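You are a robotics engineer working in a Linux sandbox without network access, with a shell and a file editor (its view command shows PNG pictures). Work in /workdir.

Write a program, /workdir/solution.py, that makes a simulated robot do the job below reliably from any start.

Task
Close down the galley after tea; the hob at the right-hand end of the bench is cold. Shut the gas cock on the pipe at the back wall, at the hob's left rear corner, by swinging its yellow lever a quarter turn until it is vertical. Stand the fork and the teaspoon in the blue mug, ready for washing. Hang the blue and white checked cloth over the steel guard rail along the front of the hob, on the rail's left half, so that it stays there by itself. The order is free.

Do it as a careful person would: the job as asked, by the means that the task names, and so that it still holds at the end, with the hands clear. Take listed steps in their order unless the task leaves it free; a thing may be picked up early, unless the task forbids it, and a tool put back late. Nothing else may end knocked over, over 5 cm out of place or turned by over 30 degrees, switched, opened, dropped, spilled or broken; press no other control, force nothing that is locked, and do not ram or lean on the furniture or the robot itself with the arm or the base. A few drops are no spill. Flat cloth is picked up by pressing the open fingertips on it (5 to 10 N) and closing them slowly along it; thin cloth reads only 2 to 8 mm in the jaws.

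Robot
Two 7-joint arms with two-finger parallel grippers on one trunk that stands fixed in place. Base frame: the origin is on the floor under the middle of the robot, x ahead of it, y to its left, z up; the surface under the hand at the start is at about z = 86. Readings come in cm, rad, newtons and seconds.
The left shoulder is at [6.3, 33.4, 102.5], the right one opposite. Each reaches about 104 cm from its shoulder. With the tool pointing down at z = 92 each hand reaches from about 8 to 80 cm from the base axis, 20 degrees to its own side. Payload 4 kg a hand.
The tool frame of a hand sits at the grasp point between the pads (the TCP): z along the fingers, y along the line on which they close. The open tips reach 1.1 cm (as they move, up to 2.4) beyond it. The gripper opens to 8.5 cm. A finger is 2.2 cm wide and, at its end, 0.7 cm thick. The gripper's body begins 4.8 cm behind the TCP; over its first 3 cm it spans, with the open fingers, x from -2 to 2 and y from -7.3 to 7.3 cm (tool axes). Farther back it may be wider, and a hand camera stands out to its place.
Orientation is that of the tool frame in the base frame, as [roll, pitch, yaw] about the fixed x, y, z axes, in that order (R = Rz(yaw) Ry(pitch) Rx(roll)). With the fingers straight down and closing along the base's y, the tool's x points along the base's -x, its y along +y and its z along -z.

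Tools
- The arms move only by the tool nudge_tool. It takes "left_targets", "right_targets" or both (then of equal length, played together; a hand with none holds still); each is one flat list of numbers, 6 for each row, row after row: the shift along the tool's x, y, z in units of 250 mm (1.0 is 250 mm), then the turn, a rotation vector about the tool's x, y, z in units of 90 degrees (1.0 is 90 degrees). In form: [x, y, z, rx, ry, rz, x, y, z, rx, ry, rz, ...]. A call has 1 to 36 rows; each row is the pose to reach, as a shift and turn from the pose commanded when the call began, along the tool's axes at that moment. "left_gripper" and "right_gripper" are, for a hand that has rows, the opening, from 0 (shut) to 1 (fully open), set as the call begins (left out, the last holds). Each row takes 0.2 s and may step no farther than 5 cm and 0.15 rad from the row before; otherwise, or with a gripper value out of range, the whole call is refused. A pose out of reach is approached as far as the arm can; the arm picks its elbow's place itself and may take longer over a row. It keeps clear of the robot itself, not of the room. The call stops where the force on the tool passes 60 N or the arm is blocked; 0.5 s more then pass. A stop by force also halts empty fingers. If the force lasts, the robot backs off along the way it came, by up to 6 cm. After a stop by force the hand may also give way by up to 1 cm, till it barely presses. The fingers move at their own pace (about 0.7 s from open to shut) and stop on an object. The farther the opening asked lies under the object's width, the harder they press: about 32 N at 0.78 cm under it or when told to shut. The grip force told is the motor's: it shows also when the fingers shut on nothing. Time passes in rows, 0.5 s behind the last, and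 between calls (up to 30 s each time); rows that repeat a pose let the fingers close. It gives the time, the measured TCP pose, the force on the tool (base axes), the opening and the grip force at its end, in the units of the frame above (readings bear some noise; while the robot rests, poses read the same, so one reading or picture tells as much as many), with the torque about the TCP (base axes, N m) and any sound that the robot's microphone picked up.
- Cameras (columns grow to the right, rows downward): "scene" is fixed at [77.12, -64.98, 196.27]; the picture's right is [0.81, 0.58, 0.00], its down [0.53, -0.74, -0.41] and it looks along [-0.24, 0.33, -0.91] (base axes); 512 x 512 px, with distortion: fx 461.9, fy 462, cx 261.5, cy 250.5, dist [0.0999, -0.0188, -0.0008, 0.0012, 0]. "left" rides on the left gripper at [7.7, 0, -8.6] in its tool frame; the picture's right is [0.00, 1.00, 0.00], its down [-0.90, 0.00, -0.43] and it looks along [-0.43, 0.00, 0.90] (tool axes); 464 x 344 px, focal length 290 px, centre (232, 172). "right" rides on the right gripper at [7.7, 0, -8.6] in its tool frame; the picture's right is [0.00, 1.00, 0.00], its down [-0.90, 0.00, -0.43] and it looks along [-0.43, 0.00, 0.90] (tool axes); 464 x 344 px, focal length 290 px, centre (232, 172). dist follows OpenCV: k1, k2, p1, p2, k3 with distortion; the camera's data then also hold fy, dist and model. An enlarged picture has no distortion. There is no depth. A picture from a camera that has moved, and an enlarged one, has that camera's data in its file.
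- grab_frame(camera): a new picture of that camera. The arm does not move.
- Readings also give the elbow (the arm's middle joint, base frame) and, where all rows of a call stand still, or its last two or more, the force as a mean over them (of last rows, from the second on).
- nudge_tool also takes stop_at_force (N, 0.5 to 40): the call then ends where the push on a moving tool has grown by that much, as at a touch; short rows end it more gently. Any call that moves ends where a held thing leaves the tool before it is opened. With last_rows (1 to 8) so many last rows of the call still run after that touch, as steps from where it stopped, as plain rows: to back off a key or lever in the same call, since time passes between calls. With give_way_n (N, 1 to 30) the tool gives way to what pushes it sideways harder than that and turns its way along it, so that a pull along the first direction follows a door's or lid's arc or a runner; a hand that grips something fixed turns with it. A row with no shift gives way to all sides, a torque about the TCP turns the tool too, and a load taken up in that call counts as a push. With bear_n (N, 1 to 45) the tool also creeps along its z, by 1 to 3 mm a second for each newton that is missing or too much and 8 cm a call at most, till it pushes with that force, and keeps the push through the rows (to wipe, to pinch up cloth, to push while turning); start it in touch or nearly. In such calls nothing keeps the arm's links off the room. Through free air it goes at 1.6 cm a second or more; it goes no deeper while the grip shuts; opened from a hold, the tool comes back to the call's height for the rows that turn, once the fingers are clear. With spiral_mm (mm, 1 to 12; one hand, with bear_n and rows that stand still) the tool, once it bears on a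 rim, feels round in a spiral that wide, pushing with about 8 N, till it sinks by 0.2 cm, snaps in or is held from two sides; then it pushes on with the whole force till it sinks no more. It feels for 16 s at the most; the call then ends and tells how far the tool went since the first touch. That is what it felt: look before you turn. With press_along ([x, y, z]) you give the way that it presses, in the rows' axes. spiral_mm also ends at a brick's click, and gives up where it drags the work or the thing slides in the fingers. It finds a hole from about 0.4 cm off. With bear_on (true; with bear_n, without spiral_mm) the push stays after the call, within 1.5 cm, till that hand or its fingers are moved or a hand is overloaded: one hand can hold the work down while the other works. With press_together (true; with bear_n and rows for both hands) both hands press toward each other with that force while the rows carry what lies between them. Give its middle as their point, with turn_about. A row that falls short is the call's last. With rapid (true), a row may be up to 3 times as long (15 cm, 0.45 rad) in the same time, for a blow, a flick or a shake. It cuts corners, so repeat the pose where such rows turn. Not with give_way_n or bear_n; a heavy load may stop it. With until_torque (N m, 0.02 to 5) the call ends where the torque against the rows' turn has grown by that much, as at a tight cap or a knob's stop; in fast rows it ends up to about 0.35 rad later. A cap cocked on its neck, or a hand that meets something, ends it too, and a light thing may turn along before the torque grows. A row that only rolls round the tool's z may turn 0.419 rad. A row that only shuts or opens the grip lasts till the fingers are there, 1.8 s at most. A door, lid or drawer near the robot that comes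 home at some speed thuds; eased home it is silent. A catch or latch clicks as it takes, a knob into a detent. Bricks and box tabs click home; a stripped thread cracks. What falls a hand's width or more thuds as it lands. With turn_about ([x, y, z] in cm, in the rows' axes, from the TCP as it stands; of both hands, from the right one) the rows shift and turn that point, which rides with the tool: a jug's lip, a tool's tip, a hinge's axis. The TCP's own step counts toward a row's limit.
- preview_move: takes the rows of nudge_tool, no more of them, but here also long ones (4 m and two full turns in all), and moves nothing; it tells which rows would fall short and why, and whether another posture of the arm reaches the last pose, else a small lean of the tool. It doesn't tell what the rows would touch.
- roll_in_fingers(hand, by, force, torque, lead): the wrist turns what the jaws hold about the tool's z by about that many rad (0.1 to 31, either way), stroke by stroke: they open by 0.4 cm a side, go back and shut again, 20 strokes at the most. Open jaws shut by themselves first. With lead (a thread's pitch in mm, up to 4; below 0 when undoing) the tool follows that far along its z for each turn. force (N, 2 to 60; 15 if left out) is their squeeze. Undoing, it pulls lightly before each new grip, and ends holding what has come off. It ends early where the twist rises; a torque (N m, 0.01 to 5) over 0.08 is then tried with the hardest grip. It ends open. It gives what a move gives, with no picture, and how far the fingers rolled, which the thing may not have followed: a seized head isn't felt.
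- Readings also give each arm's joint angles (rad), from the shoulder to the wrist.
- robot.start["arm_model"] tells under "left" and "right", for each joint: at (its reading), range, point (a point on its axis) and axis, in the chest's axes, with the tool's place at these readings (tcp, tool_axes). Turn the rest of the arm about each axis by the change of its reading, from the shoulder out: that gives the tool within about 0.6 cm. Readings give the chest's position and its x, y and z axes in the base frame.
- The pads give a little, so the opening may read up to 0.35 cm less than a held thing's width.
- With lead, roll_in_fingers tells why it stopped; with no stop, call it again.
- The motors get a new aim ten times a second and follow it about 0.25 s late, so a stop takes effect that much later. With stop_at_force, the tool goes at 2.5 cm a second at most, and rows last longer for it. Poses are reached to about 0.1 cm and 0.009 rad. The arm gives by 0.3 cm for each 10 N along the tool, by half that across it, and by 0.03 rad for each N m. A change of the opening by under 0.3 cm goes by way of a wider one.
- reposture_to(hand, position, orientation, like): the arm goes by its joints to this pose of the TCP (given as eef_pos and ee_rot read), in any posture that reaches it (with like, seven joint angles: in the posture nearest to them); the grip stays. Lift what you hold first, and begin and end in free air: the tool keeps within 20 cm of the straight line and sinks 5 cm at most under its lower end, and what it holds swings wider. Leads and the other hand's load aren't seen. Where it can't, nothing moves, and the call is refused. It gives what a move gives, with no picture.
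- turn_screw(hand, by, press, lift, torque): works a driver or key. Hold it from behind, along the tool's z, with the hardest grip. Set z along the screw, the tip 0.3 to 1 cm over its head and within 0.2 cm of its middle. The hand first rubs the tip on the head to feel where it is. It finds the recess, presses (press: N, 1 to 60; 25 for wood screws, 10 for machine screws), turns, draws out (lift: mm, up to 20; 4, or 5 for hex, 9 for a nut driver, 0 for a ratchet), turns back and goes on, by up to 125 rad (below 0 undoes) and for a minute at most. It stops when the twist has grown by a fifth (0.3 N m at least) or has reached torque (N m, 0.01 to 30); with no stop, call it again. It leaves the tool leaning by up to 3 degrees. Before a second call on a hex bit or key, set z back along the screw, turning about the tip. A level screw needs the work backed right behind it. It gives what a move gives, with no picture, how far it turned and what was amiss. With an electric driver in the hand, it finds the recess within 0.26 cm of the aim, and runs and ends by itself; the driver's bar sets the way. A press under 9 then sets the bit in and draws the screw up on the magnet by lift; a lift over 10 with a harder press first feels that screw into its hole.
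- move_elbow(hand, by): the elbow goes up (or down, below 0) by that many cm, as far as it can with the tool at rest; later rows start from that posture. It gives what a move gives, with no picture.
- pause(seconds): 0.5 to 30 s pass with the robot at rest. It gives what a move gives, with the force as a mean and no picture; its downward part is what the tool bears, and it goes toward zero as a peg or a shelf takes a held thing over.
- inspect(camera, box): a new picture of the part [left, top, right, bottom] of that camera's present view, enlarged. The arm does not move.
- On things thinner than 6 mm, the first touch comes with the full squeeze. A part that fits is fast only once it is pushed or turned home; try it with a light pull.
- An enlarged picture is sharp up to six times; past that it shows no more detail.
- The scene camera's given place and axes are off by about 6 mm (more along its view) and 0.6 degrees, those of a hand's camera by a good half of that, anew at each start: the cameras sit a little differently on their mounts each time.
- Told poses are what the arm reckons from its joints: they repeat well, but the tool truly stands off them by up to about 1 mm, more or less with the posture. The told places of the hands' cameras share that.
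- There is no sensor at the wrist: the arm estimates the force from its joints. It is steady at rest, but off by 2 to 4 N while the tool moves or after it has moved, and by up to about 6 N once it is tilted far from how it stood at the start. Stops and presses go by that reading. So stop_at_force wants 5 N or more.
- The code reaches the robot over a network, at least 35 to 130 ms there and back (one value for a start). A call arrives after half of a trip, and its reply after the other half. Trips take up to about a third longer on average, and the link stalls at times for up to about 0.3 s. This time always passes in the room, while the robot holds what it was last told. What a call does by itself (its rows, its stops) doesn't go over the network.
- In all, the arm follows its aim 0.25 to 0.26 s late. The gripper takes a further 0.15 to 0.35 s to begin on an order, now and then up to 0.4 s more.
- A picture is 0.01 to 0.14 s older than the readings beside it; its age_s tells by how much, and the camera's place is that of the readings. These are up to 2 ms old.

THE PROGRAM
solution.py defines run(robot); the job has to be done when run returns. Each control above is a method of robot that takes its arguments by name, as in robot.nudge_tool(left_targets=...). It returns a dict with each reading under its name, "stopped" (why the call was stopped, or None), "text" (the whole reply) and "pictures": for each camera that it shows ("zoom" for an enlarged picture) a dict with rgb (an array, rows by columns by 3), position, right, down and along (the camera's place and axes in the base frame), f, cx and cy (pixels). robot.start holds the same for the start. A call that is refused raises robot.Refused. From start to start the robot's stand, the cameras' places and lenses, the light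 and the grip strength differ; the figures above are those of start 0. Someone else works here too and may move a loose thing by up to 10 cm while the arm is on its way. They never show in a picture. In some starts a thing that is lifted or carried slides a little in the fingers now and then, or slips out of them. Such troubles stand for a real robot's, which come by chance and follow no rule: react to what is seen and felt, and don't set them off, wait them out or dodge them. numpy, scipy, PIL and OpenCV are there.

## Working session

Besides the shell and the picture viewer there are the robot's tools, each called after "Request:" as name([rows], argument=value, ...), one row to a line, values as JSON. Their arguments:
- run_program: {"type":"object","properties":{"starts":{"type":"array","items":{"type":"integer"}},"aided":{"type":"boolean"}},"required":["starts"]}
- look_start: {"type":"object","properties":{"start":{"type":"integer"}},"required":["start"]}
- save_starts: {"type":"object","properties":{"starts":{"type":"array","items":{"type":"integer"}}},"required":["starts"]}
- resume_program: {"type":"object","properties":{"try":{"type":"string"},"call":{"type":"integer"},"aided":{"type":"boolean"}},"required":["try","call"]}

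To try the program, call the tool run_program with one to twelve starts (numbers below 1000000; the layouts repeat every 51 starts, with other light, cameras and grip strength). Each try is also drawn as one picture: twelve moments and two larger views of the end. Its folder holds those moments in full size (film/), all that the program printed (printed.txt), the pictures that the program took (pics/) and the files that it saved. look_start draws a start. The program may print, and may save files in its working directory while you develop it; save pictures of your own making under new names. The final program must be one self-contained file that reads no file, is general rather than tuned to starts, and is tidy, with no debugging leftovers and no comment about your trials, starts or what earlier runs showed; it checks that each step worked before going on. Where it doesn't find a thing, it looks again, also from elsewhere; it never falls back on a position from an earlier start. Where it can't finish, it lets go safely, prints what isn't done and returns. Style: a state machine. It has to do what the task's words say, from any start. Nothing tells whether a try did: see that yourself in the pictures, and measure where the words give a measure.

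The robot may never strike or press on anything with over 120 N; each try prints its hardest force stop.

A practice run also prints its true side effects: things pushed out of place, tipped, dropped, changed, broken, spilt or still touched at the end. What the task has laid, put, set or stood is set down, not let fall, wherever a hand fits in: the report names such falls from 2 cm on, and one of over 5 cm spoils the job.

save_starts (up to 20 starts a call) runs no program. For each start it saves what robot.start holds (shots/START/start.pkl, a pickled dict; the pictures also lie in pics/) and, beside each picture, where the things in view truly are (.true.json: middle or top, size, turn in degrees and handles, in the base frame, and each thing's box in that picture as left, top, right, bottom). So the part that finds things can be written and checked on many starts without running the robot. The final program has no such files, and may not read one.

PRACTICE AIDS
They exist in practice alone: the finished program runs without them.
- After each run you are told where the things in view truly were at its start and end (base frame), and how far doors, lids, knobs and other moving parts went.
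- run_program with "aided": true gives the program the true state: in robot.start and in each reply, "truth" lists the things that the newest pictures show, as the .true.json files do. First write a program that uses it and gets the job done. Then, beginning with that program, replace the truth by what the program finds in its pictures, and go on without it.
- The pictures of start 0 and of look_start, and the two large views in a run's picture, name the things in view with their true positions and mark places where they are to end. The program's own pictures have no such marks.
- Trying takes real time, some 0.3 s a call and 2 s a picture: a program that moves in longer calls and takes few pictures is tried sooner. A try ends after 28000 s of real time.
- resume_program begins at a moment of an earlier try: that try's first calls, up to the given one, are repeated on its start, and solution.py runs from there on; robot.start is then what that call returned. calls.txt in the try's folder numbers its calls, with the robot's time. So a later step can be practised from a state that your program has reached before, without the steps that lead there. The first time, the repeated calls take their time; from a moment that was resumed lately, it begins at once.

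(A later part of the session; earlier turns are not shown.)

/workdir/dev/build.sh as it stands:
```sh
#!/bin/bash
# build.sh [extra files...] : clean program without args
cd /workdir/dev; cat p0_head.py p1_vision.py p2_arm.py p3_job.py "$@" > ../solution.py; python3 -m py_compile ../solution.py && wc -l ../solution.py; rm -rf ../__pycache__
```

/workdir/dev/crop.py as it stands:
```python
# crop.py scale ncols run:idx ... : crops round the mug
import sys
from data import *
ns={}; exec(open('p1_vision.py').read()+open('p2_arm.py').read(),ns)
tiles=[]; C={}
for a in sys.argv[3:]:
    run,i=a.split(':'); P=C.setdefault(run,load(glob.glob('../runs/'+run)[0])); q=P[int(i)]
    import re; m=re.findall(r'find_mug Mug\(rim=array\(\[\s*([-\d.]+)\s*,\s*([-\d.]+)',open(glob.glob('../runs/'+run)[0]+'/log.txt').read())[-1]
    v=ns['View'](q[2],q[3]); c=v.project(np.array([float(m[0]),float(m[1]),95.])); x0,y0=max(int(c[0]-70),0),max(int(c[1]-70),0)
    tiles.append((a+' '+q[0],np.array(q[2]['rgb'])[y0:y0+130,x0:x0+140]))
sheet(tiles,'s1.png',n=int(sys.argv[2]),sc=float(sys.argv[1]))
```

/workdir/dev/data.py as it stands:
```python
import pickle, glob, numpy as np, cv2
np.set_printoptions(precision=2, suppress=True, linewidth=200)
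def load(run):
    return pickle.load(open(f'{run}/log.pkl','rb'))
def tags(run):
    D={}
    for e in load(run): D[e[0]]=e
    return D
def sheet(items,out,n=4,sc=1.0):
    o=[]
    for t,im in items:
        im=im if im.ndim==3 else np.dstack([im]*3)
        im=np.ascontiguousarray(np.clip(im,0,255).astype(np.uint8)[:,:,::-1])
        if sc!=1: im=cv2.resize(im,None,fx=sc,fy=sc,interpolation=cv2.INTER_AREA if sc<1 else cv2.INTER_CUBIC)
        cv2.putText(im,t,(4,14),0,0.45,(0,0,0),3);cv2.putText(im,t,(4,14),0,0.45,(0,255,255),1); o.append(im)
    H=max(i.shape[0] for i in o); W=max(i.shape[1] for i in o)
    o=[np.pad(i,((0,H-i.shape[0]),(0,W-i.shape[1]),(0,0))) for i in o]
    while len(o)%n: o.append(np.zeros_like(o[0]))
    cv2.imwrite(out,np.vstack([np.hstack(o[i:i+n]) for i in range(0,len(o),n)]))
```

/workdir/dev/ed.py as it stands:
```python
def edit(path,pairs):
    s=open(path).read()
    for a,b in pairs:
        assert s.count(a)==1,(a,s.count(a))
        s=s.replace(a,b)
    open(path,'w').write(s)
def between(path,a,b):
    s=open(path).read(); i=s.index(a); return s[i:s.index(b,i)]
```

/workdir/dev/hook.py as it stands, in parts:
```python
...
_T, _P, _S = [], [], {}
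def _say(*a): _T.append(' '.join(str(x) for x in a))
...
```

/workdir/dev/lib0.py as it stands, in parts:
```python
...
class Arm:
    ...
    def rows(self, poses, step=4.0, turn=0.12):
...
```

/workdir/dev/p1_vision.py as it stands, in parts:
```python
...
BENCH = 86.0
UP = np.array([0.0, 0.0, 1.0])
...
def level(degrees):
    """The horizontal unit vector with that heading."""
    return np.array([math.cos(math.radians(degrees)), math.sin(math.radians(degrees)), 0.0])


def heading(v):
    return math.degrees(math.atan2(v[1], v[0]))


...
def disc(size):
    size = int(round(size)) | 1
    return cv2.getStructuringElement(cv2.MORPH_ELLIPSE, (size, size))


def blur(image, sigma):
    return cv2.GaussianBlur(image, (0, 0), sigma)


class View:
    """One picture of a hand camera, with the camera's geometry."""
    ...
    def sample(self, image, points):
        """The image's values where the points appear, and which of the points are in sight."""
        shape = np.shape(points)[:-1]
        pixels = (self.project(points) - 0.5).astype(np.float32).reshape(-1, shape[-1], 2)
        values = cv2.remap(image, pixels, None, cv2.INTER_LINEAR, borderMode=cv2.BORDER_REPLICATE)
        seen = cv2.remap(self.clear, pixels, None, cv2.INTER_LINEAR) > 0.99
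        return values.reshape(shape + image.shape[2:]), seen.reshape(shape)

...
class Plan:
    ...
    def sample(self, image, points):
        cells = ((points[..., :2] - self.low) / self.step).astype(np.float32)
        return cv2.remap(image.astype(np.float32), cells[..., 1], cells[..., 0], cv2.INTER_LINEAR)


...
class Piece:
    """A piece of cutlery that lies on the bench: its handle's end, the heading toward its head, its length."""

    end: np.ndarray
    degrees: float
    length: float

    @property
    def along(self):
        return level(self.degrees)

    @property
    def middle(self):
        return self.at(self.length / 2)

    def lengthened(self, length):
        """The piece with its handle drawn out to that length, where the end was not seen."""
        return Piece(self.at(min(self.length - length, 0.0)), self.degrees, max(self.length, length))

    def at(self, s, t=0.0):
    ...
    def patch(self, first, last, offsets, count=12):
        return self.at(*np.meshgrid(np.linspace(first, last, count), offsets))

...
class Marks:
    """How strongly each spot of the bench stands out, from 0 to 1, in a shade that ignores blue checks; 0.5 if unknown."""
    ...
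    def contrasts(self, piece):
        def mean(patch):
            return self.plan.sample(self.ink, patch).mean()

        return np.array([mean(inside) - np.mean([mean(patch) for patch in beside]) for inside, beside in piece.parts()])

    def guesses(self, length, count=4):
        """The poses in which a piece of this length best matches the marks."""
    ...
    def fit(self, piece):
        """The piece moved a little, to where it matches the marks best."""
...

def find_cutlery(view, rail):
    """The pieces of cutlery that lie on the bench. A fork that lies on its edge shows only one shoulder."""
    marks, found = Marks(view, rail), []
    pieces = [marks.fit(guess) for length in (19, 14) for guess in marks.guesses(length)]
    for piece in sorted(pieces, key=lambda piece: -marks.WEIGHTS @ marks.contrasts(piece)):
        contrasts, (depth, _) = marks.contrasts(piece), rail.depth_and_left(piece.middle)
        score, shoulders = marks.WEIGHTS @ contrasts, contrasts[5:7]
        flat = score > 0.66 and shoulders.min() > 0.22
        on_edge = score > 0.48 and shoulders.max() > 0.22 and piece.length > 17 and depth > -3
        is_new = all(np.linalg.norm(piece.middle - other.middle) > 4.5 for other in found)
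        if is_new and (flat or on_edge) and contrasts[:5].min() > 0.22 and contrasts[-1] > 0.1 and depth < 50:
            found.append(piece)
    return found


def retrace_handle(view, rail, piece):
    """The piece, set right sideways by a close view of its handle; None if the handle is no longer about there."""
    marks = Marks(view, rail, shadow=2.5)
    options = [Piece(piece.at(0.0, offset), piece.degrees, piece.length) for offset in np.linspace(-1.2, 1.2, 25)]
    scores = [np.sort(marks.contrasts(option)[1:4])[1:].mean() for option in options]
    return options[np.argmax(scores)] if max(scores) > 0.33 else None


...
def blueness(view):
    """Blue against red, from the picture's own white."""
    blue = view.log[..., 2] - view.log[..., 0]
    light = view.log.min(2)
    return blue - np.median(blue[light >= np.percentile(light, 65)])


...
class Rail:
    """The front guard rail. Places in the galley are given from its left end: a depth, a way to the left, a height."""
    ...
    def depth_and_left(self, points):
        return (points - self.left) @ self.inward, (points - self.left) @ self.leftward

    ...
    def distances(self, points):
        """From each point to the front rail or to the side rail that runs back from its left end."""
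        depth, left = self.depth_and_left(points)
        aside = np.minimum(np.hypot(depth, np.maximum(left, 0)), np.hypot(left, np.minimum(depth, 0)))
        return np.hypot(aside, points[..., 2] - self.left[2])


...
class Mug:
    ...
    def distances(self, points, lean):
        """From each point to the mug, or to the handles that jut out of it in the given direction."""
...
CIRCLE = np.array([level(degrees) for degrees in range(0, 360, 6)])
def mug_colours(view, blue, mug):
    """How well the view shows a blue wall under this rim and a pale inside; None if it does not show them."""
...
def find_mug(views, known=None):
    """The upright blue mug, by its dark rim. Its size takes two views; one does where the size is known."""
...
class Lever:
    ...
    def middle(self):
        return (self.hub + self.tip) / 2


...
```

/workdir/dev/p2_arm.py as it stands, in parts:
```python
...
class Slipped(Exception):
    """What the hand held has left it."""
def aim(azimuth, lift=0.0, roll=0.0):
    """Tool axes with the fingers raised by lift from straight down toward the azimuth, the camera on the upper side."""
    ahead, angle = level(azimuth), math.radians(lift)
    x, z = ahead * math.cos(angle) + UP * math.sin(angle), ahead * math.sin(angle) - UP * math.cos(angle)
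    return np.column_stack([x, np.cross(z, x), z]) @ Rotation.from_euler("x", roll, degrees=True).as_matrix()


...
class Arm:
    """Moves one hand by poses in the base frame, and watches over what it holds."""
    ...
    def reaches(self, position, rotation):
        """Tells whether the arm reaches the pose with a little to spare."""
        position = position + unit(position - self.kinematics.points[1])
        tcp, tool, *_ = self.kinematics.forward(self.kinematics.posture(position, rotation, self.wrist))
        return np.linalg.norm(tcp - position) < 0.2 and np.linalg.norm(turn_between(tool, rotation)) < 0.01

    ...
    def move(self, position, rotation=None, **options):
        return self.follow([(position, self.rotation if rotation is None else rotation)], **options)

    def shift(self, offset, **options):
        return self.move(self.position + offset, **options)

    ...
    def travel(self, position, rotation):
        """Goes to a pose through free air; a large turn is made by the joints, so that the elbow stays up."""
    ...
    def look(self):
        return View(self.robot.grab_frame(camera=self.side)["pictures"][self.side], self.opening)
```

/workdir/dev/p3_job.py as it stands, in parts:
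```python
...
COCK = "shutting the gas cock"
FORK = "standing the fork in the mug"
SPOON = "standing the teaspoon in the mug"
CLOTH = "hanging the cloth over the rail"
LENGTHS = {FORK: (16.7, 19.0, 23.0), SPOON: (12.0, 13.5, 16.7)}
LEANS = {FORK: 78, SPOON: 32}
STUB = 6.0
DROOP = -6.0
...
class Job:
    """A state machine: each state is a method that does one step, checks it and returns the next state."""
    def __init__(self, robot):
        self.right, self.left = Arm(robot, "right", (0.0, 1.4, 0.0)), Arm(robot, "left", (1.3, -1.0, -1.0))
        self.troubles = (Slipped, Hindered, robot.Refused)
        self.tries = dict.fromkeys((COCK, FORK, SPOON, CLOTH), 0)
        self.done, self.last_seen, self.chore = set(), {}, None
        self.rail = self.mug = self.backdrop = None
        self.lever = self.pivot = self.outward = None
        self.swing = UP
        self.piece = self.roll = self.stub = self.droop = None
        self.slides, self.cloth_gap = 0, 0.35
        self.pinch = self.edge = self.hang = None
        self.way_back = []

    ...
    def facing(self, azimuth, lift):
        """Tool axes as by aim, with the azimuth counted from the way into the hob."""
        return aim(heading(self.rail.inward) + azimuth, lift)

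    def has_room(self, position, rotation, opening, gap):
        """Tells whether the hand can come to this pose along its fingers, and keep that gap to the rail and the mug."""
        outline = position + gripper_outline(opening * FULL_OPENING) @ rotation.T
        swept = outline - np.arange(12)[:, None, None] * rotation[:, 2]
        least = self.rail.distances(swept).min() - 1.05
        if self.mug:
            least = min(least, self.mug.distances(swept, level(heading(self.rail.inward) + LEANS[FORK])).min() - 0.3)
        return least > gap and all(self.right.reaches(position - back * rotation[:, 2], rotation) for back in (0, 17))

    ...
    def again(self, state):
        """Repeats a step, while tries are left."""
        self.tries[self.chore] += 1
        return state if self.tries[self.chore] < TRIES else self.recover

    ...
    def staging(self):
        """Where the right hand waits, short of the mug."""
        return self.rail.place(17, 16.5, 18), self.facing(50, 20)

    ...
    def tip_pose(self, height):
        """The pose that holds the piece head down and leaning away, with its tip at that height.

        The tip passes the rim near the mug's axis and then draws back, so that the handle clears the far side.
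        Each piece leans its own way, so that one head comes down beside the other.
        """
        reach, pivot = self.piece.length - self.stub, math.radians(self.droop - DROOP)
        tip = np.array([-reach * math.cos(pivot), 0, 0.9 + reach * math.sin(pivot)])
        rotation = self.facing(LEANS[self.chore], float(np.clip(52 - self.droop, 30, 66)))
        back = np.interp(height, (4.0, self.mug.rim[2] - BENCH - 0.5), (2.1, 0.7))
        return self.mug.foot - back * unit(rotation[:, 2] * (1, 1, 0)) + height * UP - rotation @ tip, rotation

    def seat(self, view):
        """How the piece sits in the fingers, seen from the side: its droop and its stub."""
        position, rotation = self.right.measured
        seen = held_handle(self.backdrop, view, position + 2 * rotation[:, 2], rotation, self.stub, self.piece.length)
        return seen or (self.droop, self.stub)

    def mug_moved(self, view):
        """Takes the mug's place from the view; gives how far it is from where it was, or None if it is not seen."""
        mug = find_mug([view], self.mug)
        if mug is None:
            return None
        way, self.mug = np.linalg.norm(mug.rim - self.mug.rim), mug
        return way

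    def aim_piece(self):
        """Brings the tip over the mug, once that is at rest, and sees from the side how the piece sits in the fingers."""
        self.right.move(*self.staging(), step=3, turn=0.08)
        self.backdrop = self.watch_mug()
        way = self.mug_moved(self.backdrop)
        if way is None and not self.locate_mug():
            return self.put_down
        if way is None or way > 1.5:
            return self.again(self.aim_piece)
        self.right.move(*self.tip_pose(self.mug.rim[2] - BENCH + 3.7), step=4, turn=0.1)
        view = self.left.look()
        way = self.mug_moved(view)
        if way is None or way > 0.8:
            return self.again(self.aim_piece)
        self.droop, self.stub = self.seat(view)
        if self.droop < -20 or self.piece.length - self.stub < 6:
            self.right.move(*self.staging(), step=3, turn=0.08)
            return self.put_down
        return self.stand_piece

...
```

```bash
cd /workdir/dev; cat > t_all2.py <<'E'
from data import *
exec(open('p1_vision.py').read())
R=pickle.load(open('/tmp/all.pkl','rb')); W=Marks.WEIGHTS
def find(out,dy,bonus,sight):
    found=[]
    for end,deg,L,c,seen in sorted(out,key=lambda o:-(W@o[3]+bonus*(o[2]>16.7))):
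        p=Piece(end,deg,L); depth=p.middle[0]-38; score=W@c; sh=c[5:7]
        flat=score>.66 and sh.min()>.22; edge=score>.48 and sh.max()>.22 and L>17 and depth>-3
        new=all(np.linalg.norm(p.middle-o.middle)>4.5 for o in found)
        if new and (flat or edge) and c[:5].min()>.22 and c[-1]>.1 and depth<50 and (L>16.7 or seen[:sight].all()): found.append(p)
    return found
def d(ps,dy): return [(int(p.middle[0]),int(p.middle[1]-dy),int(p.degrees),round(float(p.length),1)) for p in ps]
for run,i,st,dy,ts,out in R:
    a,b=d(find(out,dy,0,0),dy),d(find(out,dy,.12,2),dy)
    if sorted(a)!=sorted(b): print(run,i,st,a,'->',b,[(t[0][:4],int(t[1][0]),int(t[1][1]-dy)) for t in ts])
E
python3 t_all2.py | cut -c1-200 | head -50
```

```text
015_start20 22 find_ [(62, -17, 269, 15.3)] -> [(62, -19, 269, 19.0)] [('fork', 63, -20), ('teas', 36, -49)]
015_start20 24 find_ [(62, -17, 270, 15.0)] -> [(62, -19, 270, 19.4)] [('fork', 63, -20), ('teas', 36, -49)]
015_start20 29 find_ [(62, -17, 270, 15.2)] -> [(62, -19, 269, 19.4)] [('fork', 63, -20), ('teas', 36, -49)]
015_start20 31 find_ [(62, -17, 270, 15.0)] -> [(62, -19, 269, 19.2)] [('fork', 63, -20), ('teas', 36, -49)]
023_start200 19 hover [(62, -17, 271, 14.6)] -> [(62, -19, 269, 19.2)] []
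023_start200 31 find_ [(30, -44, 268, 13.8)] -> [] []
023_start204 14 find_ [(62, -17, 270, 15.0)] -> [(62, -19, 270, 19.0)] []
024_start30 22 find_ [(61, -20, 201, 15.8)] -> [(60, -21, 200, 18.7)] [('fork', 59, -21), ('teas', 31, -45)]
024_start30 35 find_ [(61, -20, 217, 14.7), (57, -23, 212, 14.2)] -> [(59, -21, 215, 19.3)] [('fork', 59, -21), ('teas', 31, -45)]
025_start34 15 find_ [(61, -20, 196, 15.6)] -> [(59, -20, 196, 19.1)] [('fork', 60, -20), ('teas', 31, -45)]
025_start34 86 find_ [(82, -15, 211, 13.3)] -> [(83, -17, 212, 18.9)] [('fork', 84, -17), ('teas', 83, -15)]
025_start34 87 hover [(82, -15, 211, 13.5)] -> [(84, -17, 212, 18.9)] [('fork', 84, -17), ('teas', 83, -15)]
025_start34 88 hover [(82, -15, 211, 13.4)] -> [(84, -17, 212, 18.9)] [('fork', 84, -17), ('teas', 83, -15)]
025_start38 26 find_ [(82, -17, 249, 14.0)] -> [(80, -19, 242, 18.8)] [('fork', 80, -19), ('teas', 31, -45)]
025_start38 27 find_ [(81, -17, 244, 15.7)] -> [(80, -18, 242, 17.9)] [('fork', 80, -19), ('teas', 31, -45)]
025_start38 31 find_ [(31, -44, 269, 13.8)] -> [] [('fork', 80, -19), ('teas', 31, -45)]
025_start38 92 find_ [(81, -17, 21, 14.0)] -> [(82, -20, 229, 18.6)] [('fork', 81, -21), ('teas', 81, -17)]
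025_start38 93 hover [(81, -17, 21, 14.1)] -> [(81, -20, 229, 19.1)] [('fork', 81, -21), ('teas', 81, -17)]
025_start38 94 hover [(81, -17, 21, 14.1)] -> [(81, -20, 229, 18.9)] [('fork', 81, -21), ('teas', 81, -17)]
025_start38 99 hover [(81, -16, 19, 14.2)] -> [(81, -20, 229, 19.1)] [('fork', 81, -21), ('teas', 81, -17)]
025_start38 103 hover [(81, -16, 17, 14.1)] -> [(81, -20, 229, 18.9)] [('fork', 81, -21), ('teas', 81, -17)]
025_start38 104 hover [(81, -16, 199, 14.2)] -> [(81, -20, 229, 19.0)] [('fork', 81, -21), ('teas', 81, -17)]
025_start38 107 find_ [(81, -16, 16, 13.9)] -> [(82, -20, 229, 18.8)] [('fork', 81, -21), ('teas', 81, -17)]
025_start38 108 hover [(81, -16, 16, 14.1)] -> [(82, -20, 229, 19.0)] [('fork', 81, -21), ('teas', 81, -17)]
025_start38 109 hover [(81, -16, 16, 14.2)] -> [(82, -20, 229, 19.0)] [('fork', 81, -21), ('teas', 81, -17)]
025_start38 113 hover [(81, -16, 16, 14.1)] -> [(81, -20, 228, 19.0)] [('fork', 81, -21), ('teas', 81, -16)]
025_start38 114 hover [(81, -16, 16, 14.1)] -> [(81, -20, 229, 19.0)] [('fork', 81, -21), ('teas', 81, -16)]
025_start38 115 hover [(81, -16, 15, 14.1)] -> [(81, -20, 229, 19.0)] [('fork', 81, -21), ('teas', 81, -16)]
025_start38 119 hover [(81, -16, 15, 14.0)] -> [(82, -20, 228, 19.0)] [('fork', 81, -21), ('teas', 81, -16)]
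025_start38 120 hover [(81, -16, 15, 14.1)] -> [(81, -20, 229, 18.9)] [('fork', 81, -21), ('teas', 81, -16)]
025_start38 123 find_ [(81, -16, 196, 14.2)] -> [(82, -20, 229, 18.7)] [('fork', 81, -21), ('teas', 81, -16)]
025_start38 124 hover [(81, -16, 15, 14.2)] -> [(81, -20, 228, 19.1)] [('fork', 81, -21), ('teas', 81, -16)]
025_start38 125 hover [(81, -16, 14, 14.0)] -> [(81, -20, 228, 18.9)] [('fork', 81, -21), ('teas', 81, -16)]
025_start38 126 hover [(81, -16, 14, 14.0)] -> [(81, -20, 229, 18.9)] [('fork', 81, -21), ('teas', 81, -16)]
026_start208 35 hover [(62, -19, 231, 14.9)] -> [(60, -20, 229, 19.8)] []
027_start34 34 hover [(80, -20, 236, 13.0)] -> [(81, -18, 238, 18.7)] [('fork', 81, -18), ('teas', 31, -45)]
027_start34 35 hover [(80, -20, 236, 13.0)] -> [(81, -18, 238, 18.8)] [('fork', 81, -18), ('teas', 31, -45)]
032_start31 69 check [(54, -22, 233, 14.1)] -> [] [('fork', 54, -23), ('teas', 86, -22)]
032_start31 70 find_ [(53, -24, 231, 11.0)] -> [] [('fork', 54, -23), ('teas', 86, -22)]
032_start31 71 find_ [(55, -21, 235, 14.7)] -> [] [('fork', 54, -23), ('teas', 86, -22)]
032_start31 93 find_ [(55, -22, 232, 14.8)] -> [(54, -24, 231, 18.8)] [('fork', 54, -24), ('teas', 96, -19)]
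032_start31 101 find_ [(55, -23, 227, 14.6)] -> [(54, -24, 226, 18.7)] [('fork', 54, -24), ('teas', 96, -19)]
033_start30 1 find_ [(54, -21, 229, 15.8)] -> [(53, -22, 230, 18.0)] [('fork', 52, -23), ('teas', 31, -45)]
033_start30 42 find_ [(55, -24, 225, 15.7)] -> [(53, -25, 225, 18.9)] [('fork', 53, -24), ('teas', 31, -45)]
033_start30 43 find_ [(55, -23, 226, 15.9)] -> [(54, -24, 225, 19.0)] [('fork', 53, -24), ('teas', 31, -45)]
033_start30 60 find_ [(55, -24, 225, 15.7)] -> [(54, -25, 224, 18.9)] [('fork', 53, -25), ('teas', 31, -45)]
033_start30 74 check [(55, -24, 226, 15.1)] -> [] [('fork', 54, -25), ('teas', 86, -22)]
033_start30 75 find_ [(54, -25, 225, 12.6)] -> [] [('fork', 54, -25), ('teas', 86, -22)]
```

```bash
cd /workdir/dev; python3 t_all2.py | cut -c1-200 | tail -n +51 | head -20
cat >> t_all2.py <<'E'
print('--- vs truth')
import collections; C=collections.Counter()
for run,i,st,dy,ts,out in R:
    if not ts: continue
    for p in find(out,dy,.12,2):
        kind='fork' if p.length>16.7 else 'teaspoon'
        if not 10<p.length<23: continue
        ok=any(t[0]==kind and np.linalg.norm(np.array(t[1][:2])-p.middle[:2])<2.5 for t in ts); C[kind,ok]+=1
        if not ok: print(run,i,st,d([p],dy),[(t[0][:4],int(t[1][0]),int(t[1][1]-dy),int(t[1][2])) for t in ts])
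print(C)
E
python3 t_all2.py | sed -n '/--- vs/,$p' | cut -c1-200 | awk '{k=$1 $4 $5; if(!(k in s)){s[k]=1; print}}' | head -50
```

```text
--- vs truth
015_start20 18 find_ [(36, -51, 91, 17.6)] [('fork', 63, -20, 87), ('teas', 36, -49, 86)]
018_start24 18 hover [(63, -23, 267, 14.0)] [('fork', 63, -20, 87), ('teas', 40, -21, 86)]
018_start24 36 check [(63, -20, 269, 14.9)] [('fork', 63, -20, 87), ('teas', 86, -23, 92)]
024_start34 50 find_ [(86, -19, 191, 17.8)] [('fork', 88, -24, 93), ('teas', 82, -16, 86)]
025_start31 7 find_ [(71, -19, 192, 10.9)] [('fork', 75, -19, 87), ('teas', 31, -45, 86)]
025_start34 7 find_ [(69, -19, 195, 16.1)] [('fork', 70, -19, 86), ('teas', 31, -45, 86)]
025_start34 8 find_ [(66, -20, 198, 10.5)] [('fork', 70, -19, 86), ('teas', 31, -45, 86)]
027_start38 7 find_ [(71, -20, 214, 13.2)] [('fork', 73, -19, 87), ('teas', 31, -45, 86)]
027_start38 100 hover [(83, -27, 117, 18.6)] [('fork', 87, -22, 93), ('teas', 83, -18, 86)]
029_start30 7 find_ [(70, -18, 206, 13.8)] [('fork', 71, -17, 87), ('teas', 31, -45, 86)]
029_start30 20 find_ [(86, -9, 53, 18.9)] [('fork', 82, -15, 86), ('teas', 31, -45, 86)]
029_start31 7 find_ [(70, -18, 210, 13.7)] [('fork', 73, -17, 87), ('teas', 31, -45, 86)]
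033_start30 44 find_ [(51, -27, 227, 11.7)] [('fork', 53, -24, 86), ('teas', 31, -45, 86)]
Counter({('fork', True): 311, ('teaspoon', True): 286, ('teaspoon', False): 9, ('fork', False): 8})
```

```bash
cd /workdir/dev; python3 - <<'E'
from ed import *
old=between('p1_vision.py','def find_cutlery','def retrace_handle')
edit('p1_vision.py',[(old,'''def find_cutlery(view, rail):
    """The pieces of cutlery that lie on the bench.

    A fork that lies on its edge shows only one shoulder. A fork without its tines looks like a teaspoon, so the
    longer match is preferred, and a short one counts only with its tip in sight.
    """
    marks, found = Marks(view, rail), []
    pieces = [marks.fit(guess) for length in (19, 14) for guess in marks.guesses(length)]
    for piece in sorted(pieces, key=lambda piece: -marks.WEIGHTS @ marks.contrasts(piece) - 0.12 * piece.is_long):
        contrasts, (depth, _) = marks.contrasts(piece), rail.depth_and_left(piece.middle)
        score, shoulders = marks.WEIGHTS @ contrasts, contrasts[5:7]
        flat = score > 0.66 and shoulders.min() > 0.22
        on_edge = score > 0.48 and shoulders.max() > 0.22 and piece.is_long and depth > -3
        is_whole = piece.is_long or view.sample(view.shade, piece.patch(piece.length, piece.length + 1, [0.0]))[1].all()
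        is_new = all(np.linalg.norm(piece.middle - other.middle) > 4.5 for other in found)
        if is_new and is_whole and (flat or on_edge) and contrasts[:5].min() > 0.22 and contrasts[-1] > 0.1 and depth < 50:
            found.append(piece)
    return found


'''),
('''    def lengthened(self''','''    @property
    def is_long(self):
        return self.length > 17

    def lengthened(self''')])
edit('p3_job.py',[
('LENGTHS = {FORK: (16.7, 19.0, 23.0), SPOON: (12.0, 13.5, 16.7)}','LENGTHS = {FORK: (17.0, 19.0, 23.0), SPOON: (12.0, 13.5, 16.0)}'),
('LEANS = {FORK: 78, SPOON: 32}','LEANS = {FORK: (55, 45, 35, 20, 5), SPOON: (30, 15, 0)}'),
('self.mug.distances(swept, level(heading(self.rail.inward) + LEANS[FORK]))','self.mug.distances(swept, level(heading(self.rail.inward) + 45))'),
('self.piece = self.roll = self.stub = self.droop = None','self.piece = self.roll = self.stub = self.droop = self.lean = None'),
('''        rotation = self.facing(LEANS[self.chore], float''','''        rotation = self.facing(self.lean, float'''),
('''        self.right.move(*self.tip_pose(self.mug.rim[2] - BENCH + 3.7), step=4, turn=0.1)
        view = self.left.look()
        way = self.mug_moved(view)
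        if way is None or way > 0.8:
''','''        over = self.mug.rim[2] - BENCH + 3.7
        for self.lean in LEANS[self.chore]:
            if all(self.right.reaches(*self.tip_pose(height)) for height in (over, 1.3)):
                break
        self.right.move(*self.tip_pose(over), step=4, turn=0.1)
        view = self.left.look()
        way = self.mug_moved(view)
        if way is None or way > 0.8:
'''),
])
E
./build.sh hook.py sc7.py
```

```text
1438 ../solution.py
```

Request:
resume_program(try="029_start31", call=110, aided=true)

```text
start 31: the program ran to its end; ended at 291 s after 54 calls; force stops 0; side effects: none; picture: runs/034_start31/film.png
truly, at the start (base frame, cm): gas cock middle [94.4, -34.8, 105.0], turned to 90.0 degrees (shut 0.0, open 90.0); fork middle [63.0, -10.0, 87.1], turned -90.0 degrees; mug blue top [84.0, -14.0, 86.4], turned -90.0 degrees; teaspoon middle [31.0, -35.0, 86.7], turned -90.0 degrees; dish cloth middle [40.0, -7.9, 86.2], its own corners [[28.4, 4.1, 86.3], [28.2, -19.6, 86.1], [51.9, -19.3, 86.1], [51.9, 3.0, 86.1]], 97% lying open; cereal bowl middle [62.0, 13.5, 89.4], turned -90.0 degrees; kitchen scale tare button middle [54.4, 31.5, 87.9], slid to -0.0 (shut 0.0, open 0.2)
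truly, at the end (base frame, cm): gas cock middle [94.4, -34.8, 105.0], turned to 90.0 degrees (shut 0.0, open 90.0); fork middle [87.7, -11.0, 93.5], turned -137.0 degrees; mug blue top [85.1, -13.4, 86.4], turned -94.0 degrees; teaspoon middle [86.9, -12.7, 94.4], turned -151.0 degrees; dish cloth middle [40.0, -7.9, 86.2], its own corners [[28.4, 4.1, 86.3], [28.2, -19.6, 86.1], [51.9, -19.3, 86.1], [51.9, 3.0, 86.1]], 97% lying open; galley light switch middle [96.4, -14.7, 122.8], turned to 0.0 degrees (shut 0.0, open 40.0); water pump switch middle [96.4, -5.3, 121.2], turned to 40.0 degrees (shut 0.0, open 40.0); cereal bowl middle [62.0, 13.5, 89.4], turned -90.0 degrees; kitchen scale middle [63.0, 37.0, 86.9], turned -90.0 degrees; enamel mug middle [85.0, -14.9, 90.0], turned -94.0 degrees; lid middle [94.0, 26.5, 107.0], turned -90.0 degrees; flask cup middle [94.0, 17.0, 109.2], turned -90.0 degrees; funnel middle [81.5, 17.0, 92.2], turned -90.0 degrees; spray bottle trigger middle [91.7, 9.4, 108.5], turned to -0.0 degrees (shut 0.0, open 20.0); measuring jug middle [43.0, 48.5, 93.2], turned -90.0 degrees; plastic cup middle [80.0, 48.5, 91.0], turned -90.0 degrees
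truly, parts that move: gas cock turns from 0 (shut) to 90 (open) degrees: 90 at the start, 90 to 90 on the way, 90 at the end; kitchen scale tare button slides from 0 (shut) to 2 (open) mm: -0 at the start, -0 to -0 on the way, -0 at the end; spray bottle trigger turns from 0 (shut) to 20 (open) degrees: -0 at the start, -0 to -0 on the way, -0 at the end; water pump switch turns from 0 (shut) to 40 (open) degrees: 40 at the start, 40 to 40 on the way, 40 at the end; galley light switch turns from 0 (shut) to 40 (open) degrees: 0 at the start, 0 to 0 on the way, 0 at the end; dial turns from 0 (shut) to 355 (open) degrees: 0 at the start, 0 to 0 on the way, 0 at the end
Done: shutting the gas cock
Done: standing the fork in the mug
Done: standing the teaspoon in the mug
Done: hanging the cloth over the rail
```

```bash
cd /workdir/dev; grep -E "STATE|pic|held|TOUCH" ../runs/034_start31/log.txt | tail -32 | cut -c1-120; ls ../runs/034_start31/; python3 - <<'E'
from data import *
P=load('../runs/034_start31'); print([(i,p[0],p[1]) for i,p in enumerate(P) if p[1]=='left'])
E
```

```text
  pic 0 left
  pic 1 left
     held_handle (0.0, 6.100000000000004) 0.0s
STATE stand_piece t 213.9 call 5 
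  pic 2 left
     held_handle (-2.0, 6.100000000000004) 0.0s
STATE check_piece t 222.9 call 11 
  pic 3 left
  pic 4 right
STATE choose t 232.1 call 17 
STATE find_piece t 232.1 call 17 standing the teaspoon in the mug
  pic 5 right
STATE hover_over_piece t 242.7 call 21 
  pic 6 right
STATE choose_grasp t 245.5 call 23 
STATE grasp_piece t 245.5 call 23 
  pic 7 right
   nudge r [30.74, -34.37, 88.45] o 3.35 F [-0.6, 0.2, 0.1] el 144.29 {'stop_at_force': 7} stopped in row 9 (right hand)
  pic 8 right
STATE carry_piece t 259.7 call 32 
STATE aim_piece t 266.5 call 36 
  pic 9 left
  pic 10 left
     held_handle (-10.0, 6.000000000000004) 0.0s
STATE stand_piece t 271.7 call 41 
  pic 11 left
     held_handle (-4.0, 5.800000000000004) 0.0s
STATE check_piece t 280.3 call 47 
  pic 12 left
  pic 13 right
STATE choose t 288.2 call 53 
STATE finish t 288.2 call 53 
calls.txt
film
film.png
log.pkl
log.txt
pics
printed.txt
solution.py
[(0, 'aim_piece', 'left'), (1, 'aim_piece', 'left'), (2, 'stand_piece', 'left'), (3, 'check_piece', 'left'), (9, 'aim_piece', 'left'), (10, 'aim_piece', 'left'), (11, 'stand_piece', 'left'), (12, 'check_piece', 'left')]
```

```bash
cd /workdir/dev; python3 crop.py 3 3 034_start31:2 034_start31:3 034_start31:4 034_start31:11 034_start31:12 034_start31:13
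```

```text
(no output)
```

View /workdir/dev/s1.png

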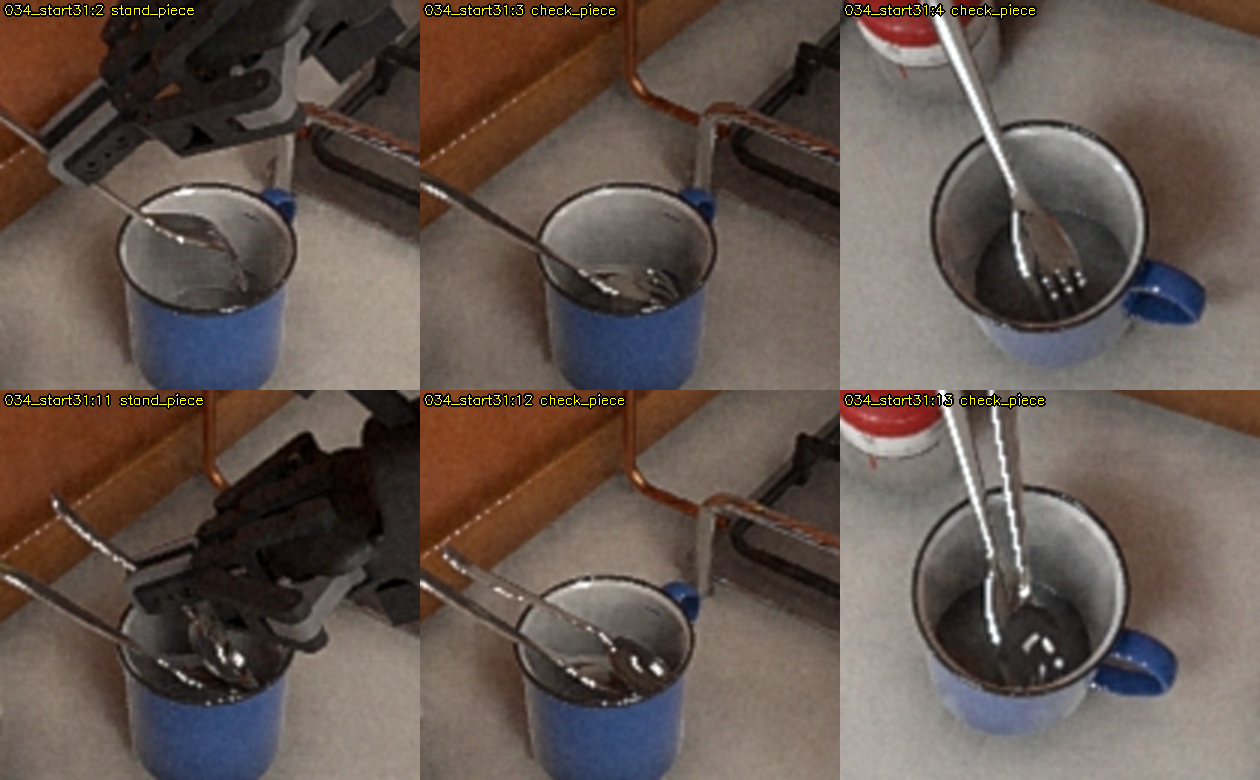

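```bash
cd /workdir/dev; python3 - <<'E'
from data import *
for run in ('034_start31','029_start30','029_start31','029_start38','030_start31','031_start30','027_start34'):
    P=load('../runs/'+run); T=[p[5] for p in P if p[5] is not None][-1]; T=T['things'] if isinstance(T,dict) else T
    print(run,[(t['name'],t['centre'],t['tilt']) for t in T if t['name'] in('fork','teaspoon')])
print([t for t in T if t['name'] in('fork','teaspoon','mug blue')])
E
```

```text
034_start31 [('fork', [87.7, -11.0, 93.5], 140), ('teaspoon', [86.9, -12.7, 94.4], 40)]
029_start30 [('fork', [87.6, -22.2, 93.7], 138), ('teaspoon', [83.4, -24.9, 93.1], 110)]
029_start31 [('fork', [87.4, -12.0, 93.6], 139), ('teaspoon', [86.0, -13.1, 94.2], 44)]
029_start38 [('fork', [88.3, -18.0, 93.7], 53), ('teaspoon', [87.3, -20.1, 91.8], 124)]
030_start31 [('fork', [86.8, -11.5, 93.4], 140), ('teaspoon', [85.2, -11.7, 94.4], 43)]
031_start30 [('fork', [87.2, -22.1, 93.6], 139), ('teaspoon', [85.5, -22.5, 94.4], 40)]
027_start34 [('fork', [90.7, -13.1, 93.7], 53), ('teaspoon', [88.7, -13.5, 91.7], 51)]
[{'name': 'fork', 'centre': [90.7, -13.1, 93.7], 'size': [19.5, 2.5, 2.2], 'yaw': -161.0, 'tilt': 53, 'foot_top_z': [85.3, 102.2], 'handles': [[92.6, -12.4, 95.7]]}, {'name': 'mug blue', 'top': [87.7, -14.3, 86.4], 'size': [5.7, 5.7], 'yaw': -95.0}, {'name': 'teaspoon', 'centre': [88.7, -13.5, 91.7], 'size': [14.0, 2.9, 1.4], 'yaw': -148.0, 'tilt': 51, 'foot_top_z': [85.8, 97.7], 'handles': [[89.8, -12.7, 93.1]]}]
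```

```bash
cd /workdir/dev; python3 - <<'E'
import glob,re,numpy as np
W=[]
for f in sorted(glob.glob('../runs/02[3-9]*/log.txt')+glob.glob('../runs/034*/log.txt')):
    t=open(f).read()
    for blk in t.split('STATE ')[1:]:
        if blk.startswith('aim_piece'):
            m=re.findall(r'find_mug (?:Mug\(rim=array\(\[ *([-\d.]+), *([-\d.]+)|None)',blk)
            if len(m)>=2:
                if '' in (m[0][0],m[-1][0]): print(f,m); continue
                a=np.array(m,float); W.append((round(np.linalg.norm(a[-1]-a[-2]),2),f[8:-8]))
W.sort(); print(len(W),W[len(W)//2],W[-8:])
E
```

```text
../runs/023_start200/log.txt [('84.55', '-20.43'), ('', '')]
23 (np.float64(0.06), '026_start208') [(np.float64(0.09), '023_start201'), (np.float64(0.09), '026_start208'), (np.float64(0.11), '023_start202'), (np.float64(0.11), '026_start207'), (np.float64(0.11), '026_start207'), (np.float64(0.12), '029_start30'), (np.float64(0.19), '023_start204'), (np.float64(0.23), '023_start203')]
```

```bash
cd /workdir/dev; grep -n -B3 -A6 "find_mug None" ../runs/023_start200/log.txt | cut -c1-150 | head -40; grep -c "find_mug None" ../runs/02[3-9]*/log.txt ../runs/03*/log.txt | grep -v ":0"
```

```text
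185-     find_mug Mug(rim=array([ 84.55, -20.43,  93.18]), radius=np.float64(4.470799784083253)) 0.0s
186-   nudge r [86.51, -19.24, 104.8] o 0.69 F [1.4, -1.6, 0.0] el 131.51  
187-  pic 36 left
188:     find_mug None 0.0s
189-STATE aim_piece t 252.6 call 127 
190-   nudge r [55.05, -14.97, 103.96] o 0.69 F [-1.3, -1.5, -1.2] el 142.4  
191-   nudge l [70.34, -1.49, 114.19] o 8.51 F [-3.6, -0.3, -0.3] el 138.31  
192-  pic 37 left
193-     find_mug Mug(rim=array([ 84.36, -20.27,  93.18]), radius=np.float64(4.470799784083253)) 0.0s
194-   nudge r [86.35, -19.02, 104.8] o 0.69 F [-0.6, -0.9, -1.2] el 131.62  
../runs/023_start200/log.txt:1
../runs/029_start30/log.txt:1
../runs/031_start30/log.txt:1
../runs/033_start30/log.txt:1
```

```bash
cd /workdir/dev; for r in 029_start30 031_start30 033_start30; do grep -B12 "find_mug None" ../runs/$r/log.txt | grep -E "STATE|pic|find_mug" | tail -4| cut -c1-120; done; cat > t_mug3.py <<'E'
from data import *
import sys
exec(open('p1_vision.py').read())
P=load('../runs/023_start200')
known=Mug(np.array([84.55,-20.43,93.18]),4.47)
for i in (35,36,37,38):
    v=View(P[i][2],P[i][3]); r=np.minimum(blur(cv2.morphologyEx(v.shade, cv2.MORPH_BLACKHAT, disc(13)), 1.0), 0.6)
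    print(i,find_mug([v],known),mug_colours(v,blueness(v),known),v.sample(r,known.rim+known.radius*CIRCLE)[0].mean())
E
python3 t_mug3.py; python3 crop.py 3 4 023_start200:35 023_start200:36 023_start200:37 023_start200:38
```

```text
     find_mug Mug(rim=array([ 84.4 , -24.48,  93.5 ]), radius=np.float64(4.42)) 0.0s
STATE stand_piece t 521.8 call 309 
  pic 83 left
     find_mug None 0.0s
     find_mug Mug(rim=array([ 84.35, -24.41,  93.5 ]), radius=np.float64(4.42)) 0.1s
STATE stand_piece t 267.0 call 41 
  pic 11 left
     find_mug None 0.1s
  pic 83 left
     find_mug Mug(rim=array([ 88.21, -23.15,  93.5 ]), radius=np.float64(4.42)) 0.0s
  pic 84 left
     find_mug None 0.0s
35 Mug(rim=array([ 84.55, -20.41,  93.18]), radius=np.float64(4.47)) 0.9848484848484849 0.22339663
36 Mug(rim=array([ 84.45, -20.31,  93.18]), radius=np.float64(4.47)) 0.9696969696969697 0.21728468
37 Mug(rim=array([ 84.37, -20.26,  93.18]), radius=np.float64(4.47)) 0.9696969696969697 0.21169737
38 Mug(rim=array([ 84.46, -20.25,  93.18]), radius=np.float64(4.47)) 0.9696969696969697 0.22431254
```

View /workdir/dev/s1.png

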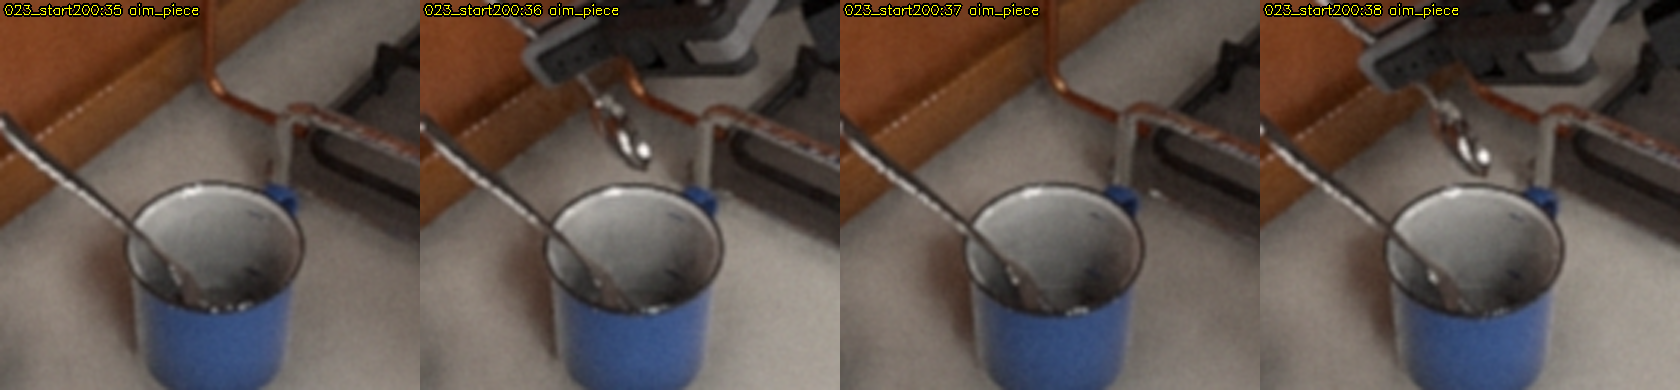

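```bash
cd /workdir/dev; python3 - <<'E'
from ed import *
edit('p3_job.py',[
('LEANS = {FORK: (55, 45, 35, 20, 5), SPOON: (30, 15, 0)}','LEANS = (35, 20, 5)'),
('level(heading(self.rail.inward) + 45))','level(heading(self.rail.inward) + self.lean))'),
('self.piece = self.roll = self.stub = self.droop = self.lean = None','self.piece = self.roll = self.stub = self.droop = None\n        self.lean = LEANS[0]'),
('for self.lean in LEANS[self.chore]:','for self.lean in LEANS:'),
('''        Each piece leans its own way, so that one head comes down beside the other.
''',''),
('''        if way is None or way > 0.8:
            return self.again(self.aim_piece)
        self.droop, self.stub = self.seat(view)
        if self.droop < -20 or self.piece.length - self.stub < 6:
            self.right.move(*self.staging(), step=3, turn=0.08)
            return self.put_down
''','''        if way is None:
            return self.again(self.aim_piece)
        self.droop, self.stub = self.seat(view)
        if way > 0.8 or self.droop < -20 or self.piece.length - self.stub < 6:
            self.tries[self.chore] += 2
            self.right.shift(4 * UP)
            return self.put_down
'''),
])
E
cat > t_lean.py <<'E'
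from data import *
exec(open('p1_vision.py').read()+open('p2_arm.py').read()+open('p3_job.py').read())
class R: start=pickle.load(open('../shots/0/start.pkl','rb')); Refused=KeyError
J=Job(R); J.stub=6; J.droop=DROOP
for L in (19.3,13.8):
 J.piece=Piece(np.zeros(3),0,L)
 for dy in (0,10):
  row=[]
  for dx,my in ((0,0),(2,1),(4,0),(8,0),(-8,0),(0,8),(0,-5),(6,6)):
    J.rail=Rail(np.array([38.1,-36.4+dy,94]),np.array([38.1,-84+dy,94])); J.mug=Mug(np.array([84+dx,-24+dy+my,93.6]),4.4)
    ok=[]
    for J.lean in LEANS:
        if all(J.right.reaches(*J.tip_pose(h)) for h in (11.3,1.3)): ok.append(J.lean)
    row.append(((dx,my),ok))
  print(L,dy,row)
E
python3 t_lean.py
```

```text
19.3 0 [((0, 0), [35, 20, 5]), ((2, 1), [35, 20, 5]), ((4, 0), [35, 20, 5]), ((8, 0), [20, 5]), ((-8, 0), [35, 20, 5]), ((0, 8), [35, 20, 5]), ((0, -5), [35, 20, 5]), ((6, 6), [35, 20, 5])]
19.3 10 [((0, 0), [35, 20, 5]), ((2, 1), [35, 20, 5]), ((4, 0), [35, 20, 5]), ((8, 0), [20, 5]), ((-8, 0), [35, 20, 5]), ((0, 8), [35, 20, 5]), ((0, -5), [35, 20, 5]), ((6, 6), [35, 20, 5])]
13.8 0 [((0, 0), [35, 20, 5]), ((2, 1), [35, 20, 5]), ((4, 0), [35, 20, 5]), ((8, 0), [35, 20, 5]), ((-8, 0), [35, 20, 5]), ((0, 8), [35, 20, 5]), ((0, -5), [35, 20, 5]), ((6, 6), [35, 20, 5])]
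13.8 10 [((0, 0), [35, 20, 5]), ((2, 1), [35, 20, 5]), ((4, 0), [35, 20, 5]), ((8, 0), [35, 20, 5]), ((-8, 0), [35, 20, 5]), ((0, 8), [35, 20, 5]), ((0, -5), [35, 20, 5]), ((6, 6), [35, 20, 5])]
```

```bash
cd /workdir/dev; cat sc_base.py sc5.py; cat lg.sh res.sh; grep -l "slipped" ../runs/*/printed.txt | xargs grep -h "slipped" | sort | uniq -c
```

```text
# ---- scenario base (aided, dev only): rail and mug from the true layout
def _truth(self, name, cam='right'):
    t = _S['robot'].grab_frame(camera=cam)['truth']; t = t['things'] if isinstance(t, dict) else t
    return next((x for x in t if x['name'] == name), None)
_init = Job.__init__
def _scen(self, robot):
    _init(self, robot); _S['robot'] = robot; _S['job'] = self
    t = robot.start['truth']; t = t['things'] if isinstance(t, dict) else t
    ys = {'teaspoon': -45, 'fork': -20, 'cereal bowl': 3.5, 'dish cloth': -17.9}
    x = next(x for x in t if x['name'] in ys); dy = self.dy = round(x['centre'][1] - ys[x['name']])
    self.rail = Rail(np.array([38.17, -36.46 + dy, 93.96]), np.array([37.87, -83.96 + dy, 93.96]))
    self.mug = Mug(np.array([84.3, -24.2 + dy, 93.5]), 4.42)
    self.seed = int(np.asarray(robot.start['pictures']['scene']['rgb']).sum())
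    self.survey = lambda: _FIRST(self)
Job.__init__ = _scen
def _until(self, state, *ends):
    while state and state.__name__ not in ends and getattr(state, '_name', None) not in ends:
        try: state = state()
        except self.troubles as trouble:
            _say('TROUBLE', trouble); state = self.recover
    return state
# drop the held piece on the way from staging to the mug, without telling the job
_send0 = Arm._send
def _send1(self, rows, grip=None, **o):
    job = _S['job']
    if self.side == 'right' and self.holding and _S['state'] == 'aim_piece' and _S['drops'].get(job.chore) and np.linalg.norm(rows[-1][0] - self.position) > 20 and rows[-1][0][0] > 70:
        f = _S['drops'][job.chore].pop(0); k = max(1, int(round(f * len(rows))))
        _send0(self, rows[:k], grip, **o)
        _say('INJECT DROP', job.chore, round(f, 2), 'at', self.position); self.holding = False
        _send0(self, (rows[k:] + rows[-1:] * 4)[:4], 0.3); _send0(self, [(self.position, self.rotation)] * 3, 0.0)
        raise Slipped('injected')
    return _send0(self, rows, grip, **o)
Arm._send = _send1
_hv = Job.hover_over_piece
def _hv1(self):
    r = _hv(self); t = _truth(self, 'fork' if self.chore == FORK else 'teaspoon')
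    _say('RES', 'true', t and (t['centre'], t['yaw'], t['tilt'])); return r
_hv1.__name__ = 'hover_over_piece'; Job.hover_over_piece = _hv1
def _FIRST(self):
    rng = np.random.default_rng(self.seed)
    self.left.travel(np.array([45, 28, BENCH + 32]), aim(0, 20))
    self.done = {COCK, CLOTH}
    _S['drops'] = {FORK: [rng.uniform(.1, .3), rng.uniform(.3, .6)], SPOON: [rng.uniform(.1, .3), rng.uniform(.3, .5), rng.uniform(.5, .65)]}
    self.right.travel(*self.staging()); self.last_seen[SPOON] = self.rail.place(-7, -8, 0)
    return self.choose
#!/bin/bash
# lg.sh run-prefix : short log
for r in /workdir/runs/$1*; do echo "== $r"; grep -v "^   nudge.* $\|^   repos.* $\|STATE choose\|^  pic" $r/log.txt | sed 's/np.float64//g; s/array//g; s/standing the //; s/ in the mug//; s/ [0-9.]*s$//; s/  */ /g' | cut -c1-${2:-150}; done
#!/bin/bash
for r in /workdir/runs/$1*; do echo == $r; grep "INJECT\|RES\|STATE \(slide\|draw\|not_f\|put_d\|recov\)\|new_handle\|held_handle\|REFUSED\|None [0-9.]*s$\|Error" $r/log.txt | sed 's/np.float64//g; s/array//g; s/standing the //; s/ in the mug//; s/ t [0-9.]* call.*//; s/ [0-9.]*s$//; s/\(\.[0-9][0-9]\)[0-9]*/\1/g; s/STATE //; s/  */ /g' | cut -c1-110 | tr '\n' ';' | sed 's/INJECT/\nINJ/g'; echo; done
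      3 Trouble while standing the fork in the mug: the thing slipped out of the fingers
     19 Trouble while standing the teaspoon in the mug: the thing slipped out of the fingers
```

```bash
cd /workdir/dev; cat > sc8.py <<'E'
# drop the cloth on its way, without telling the job
_send0 = Arm._send
def _send1(self, rows, grip=None, **o):
    if self.side == 'right' and self.holding and _S['state'] in ('carry_cloth', 'drape_cloth') and _S['drops']:
        if _S['rows'] + len(rows) > _S['drops'][0]:
            k = max(1, _S['drops'].pop(0) - _S['rows']); _S['rows'] = 0
            _send0(self, rows[:k], grip, **o)
            _say('INJECT DROP', _S['state'], 'at', self.position); self.holding = False
            _send0(self, (rows[k:] + rows[-1:] * 4)[:4], 0.4); _send0(self, [(self.position, self.rotation)] * 3, 0.0)
            raise Slipped('injected')
        _S['rows'] += len(rows)
    return _send0(self, rows, grip, **o)
Arm._send = _send1
def _FIRST(self):
    self.left.travel(np.array([45, 28, BENCH + 32]), aim(0, 20))
    self.done = {COCK, FORK, SPOON}; _S['rows'] = 0
    _S['drops'] = {0: [5], 10: [15], 5: [26]}[self.dy]
    self.right.travel(*self.staging())
    return self.choose
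E
./build.sh hook.py sc_base.py sc8.py
```

```text
1467 ../solution.py
```

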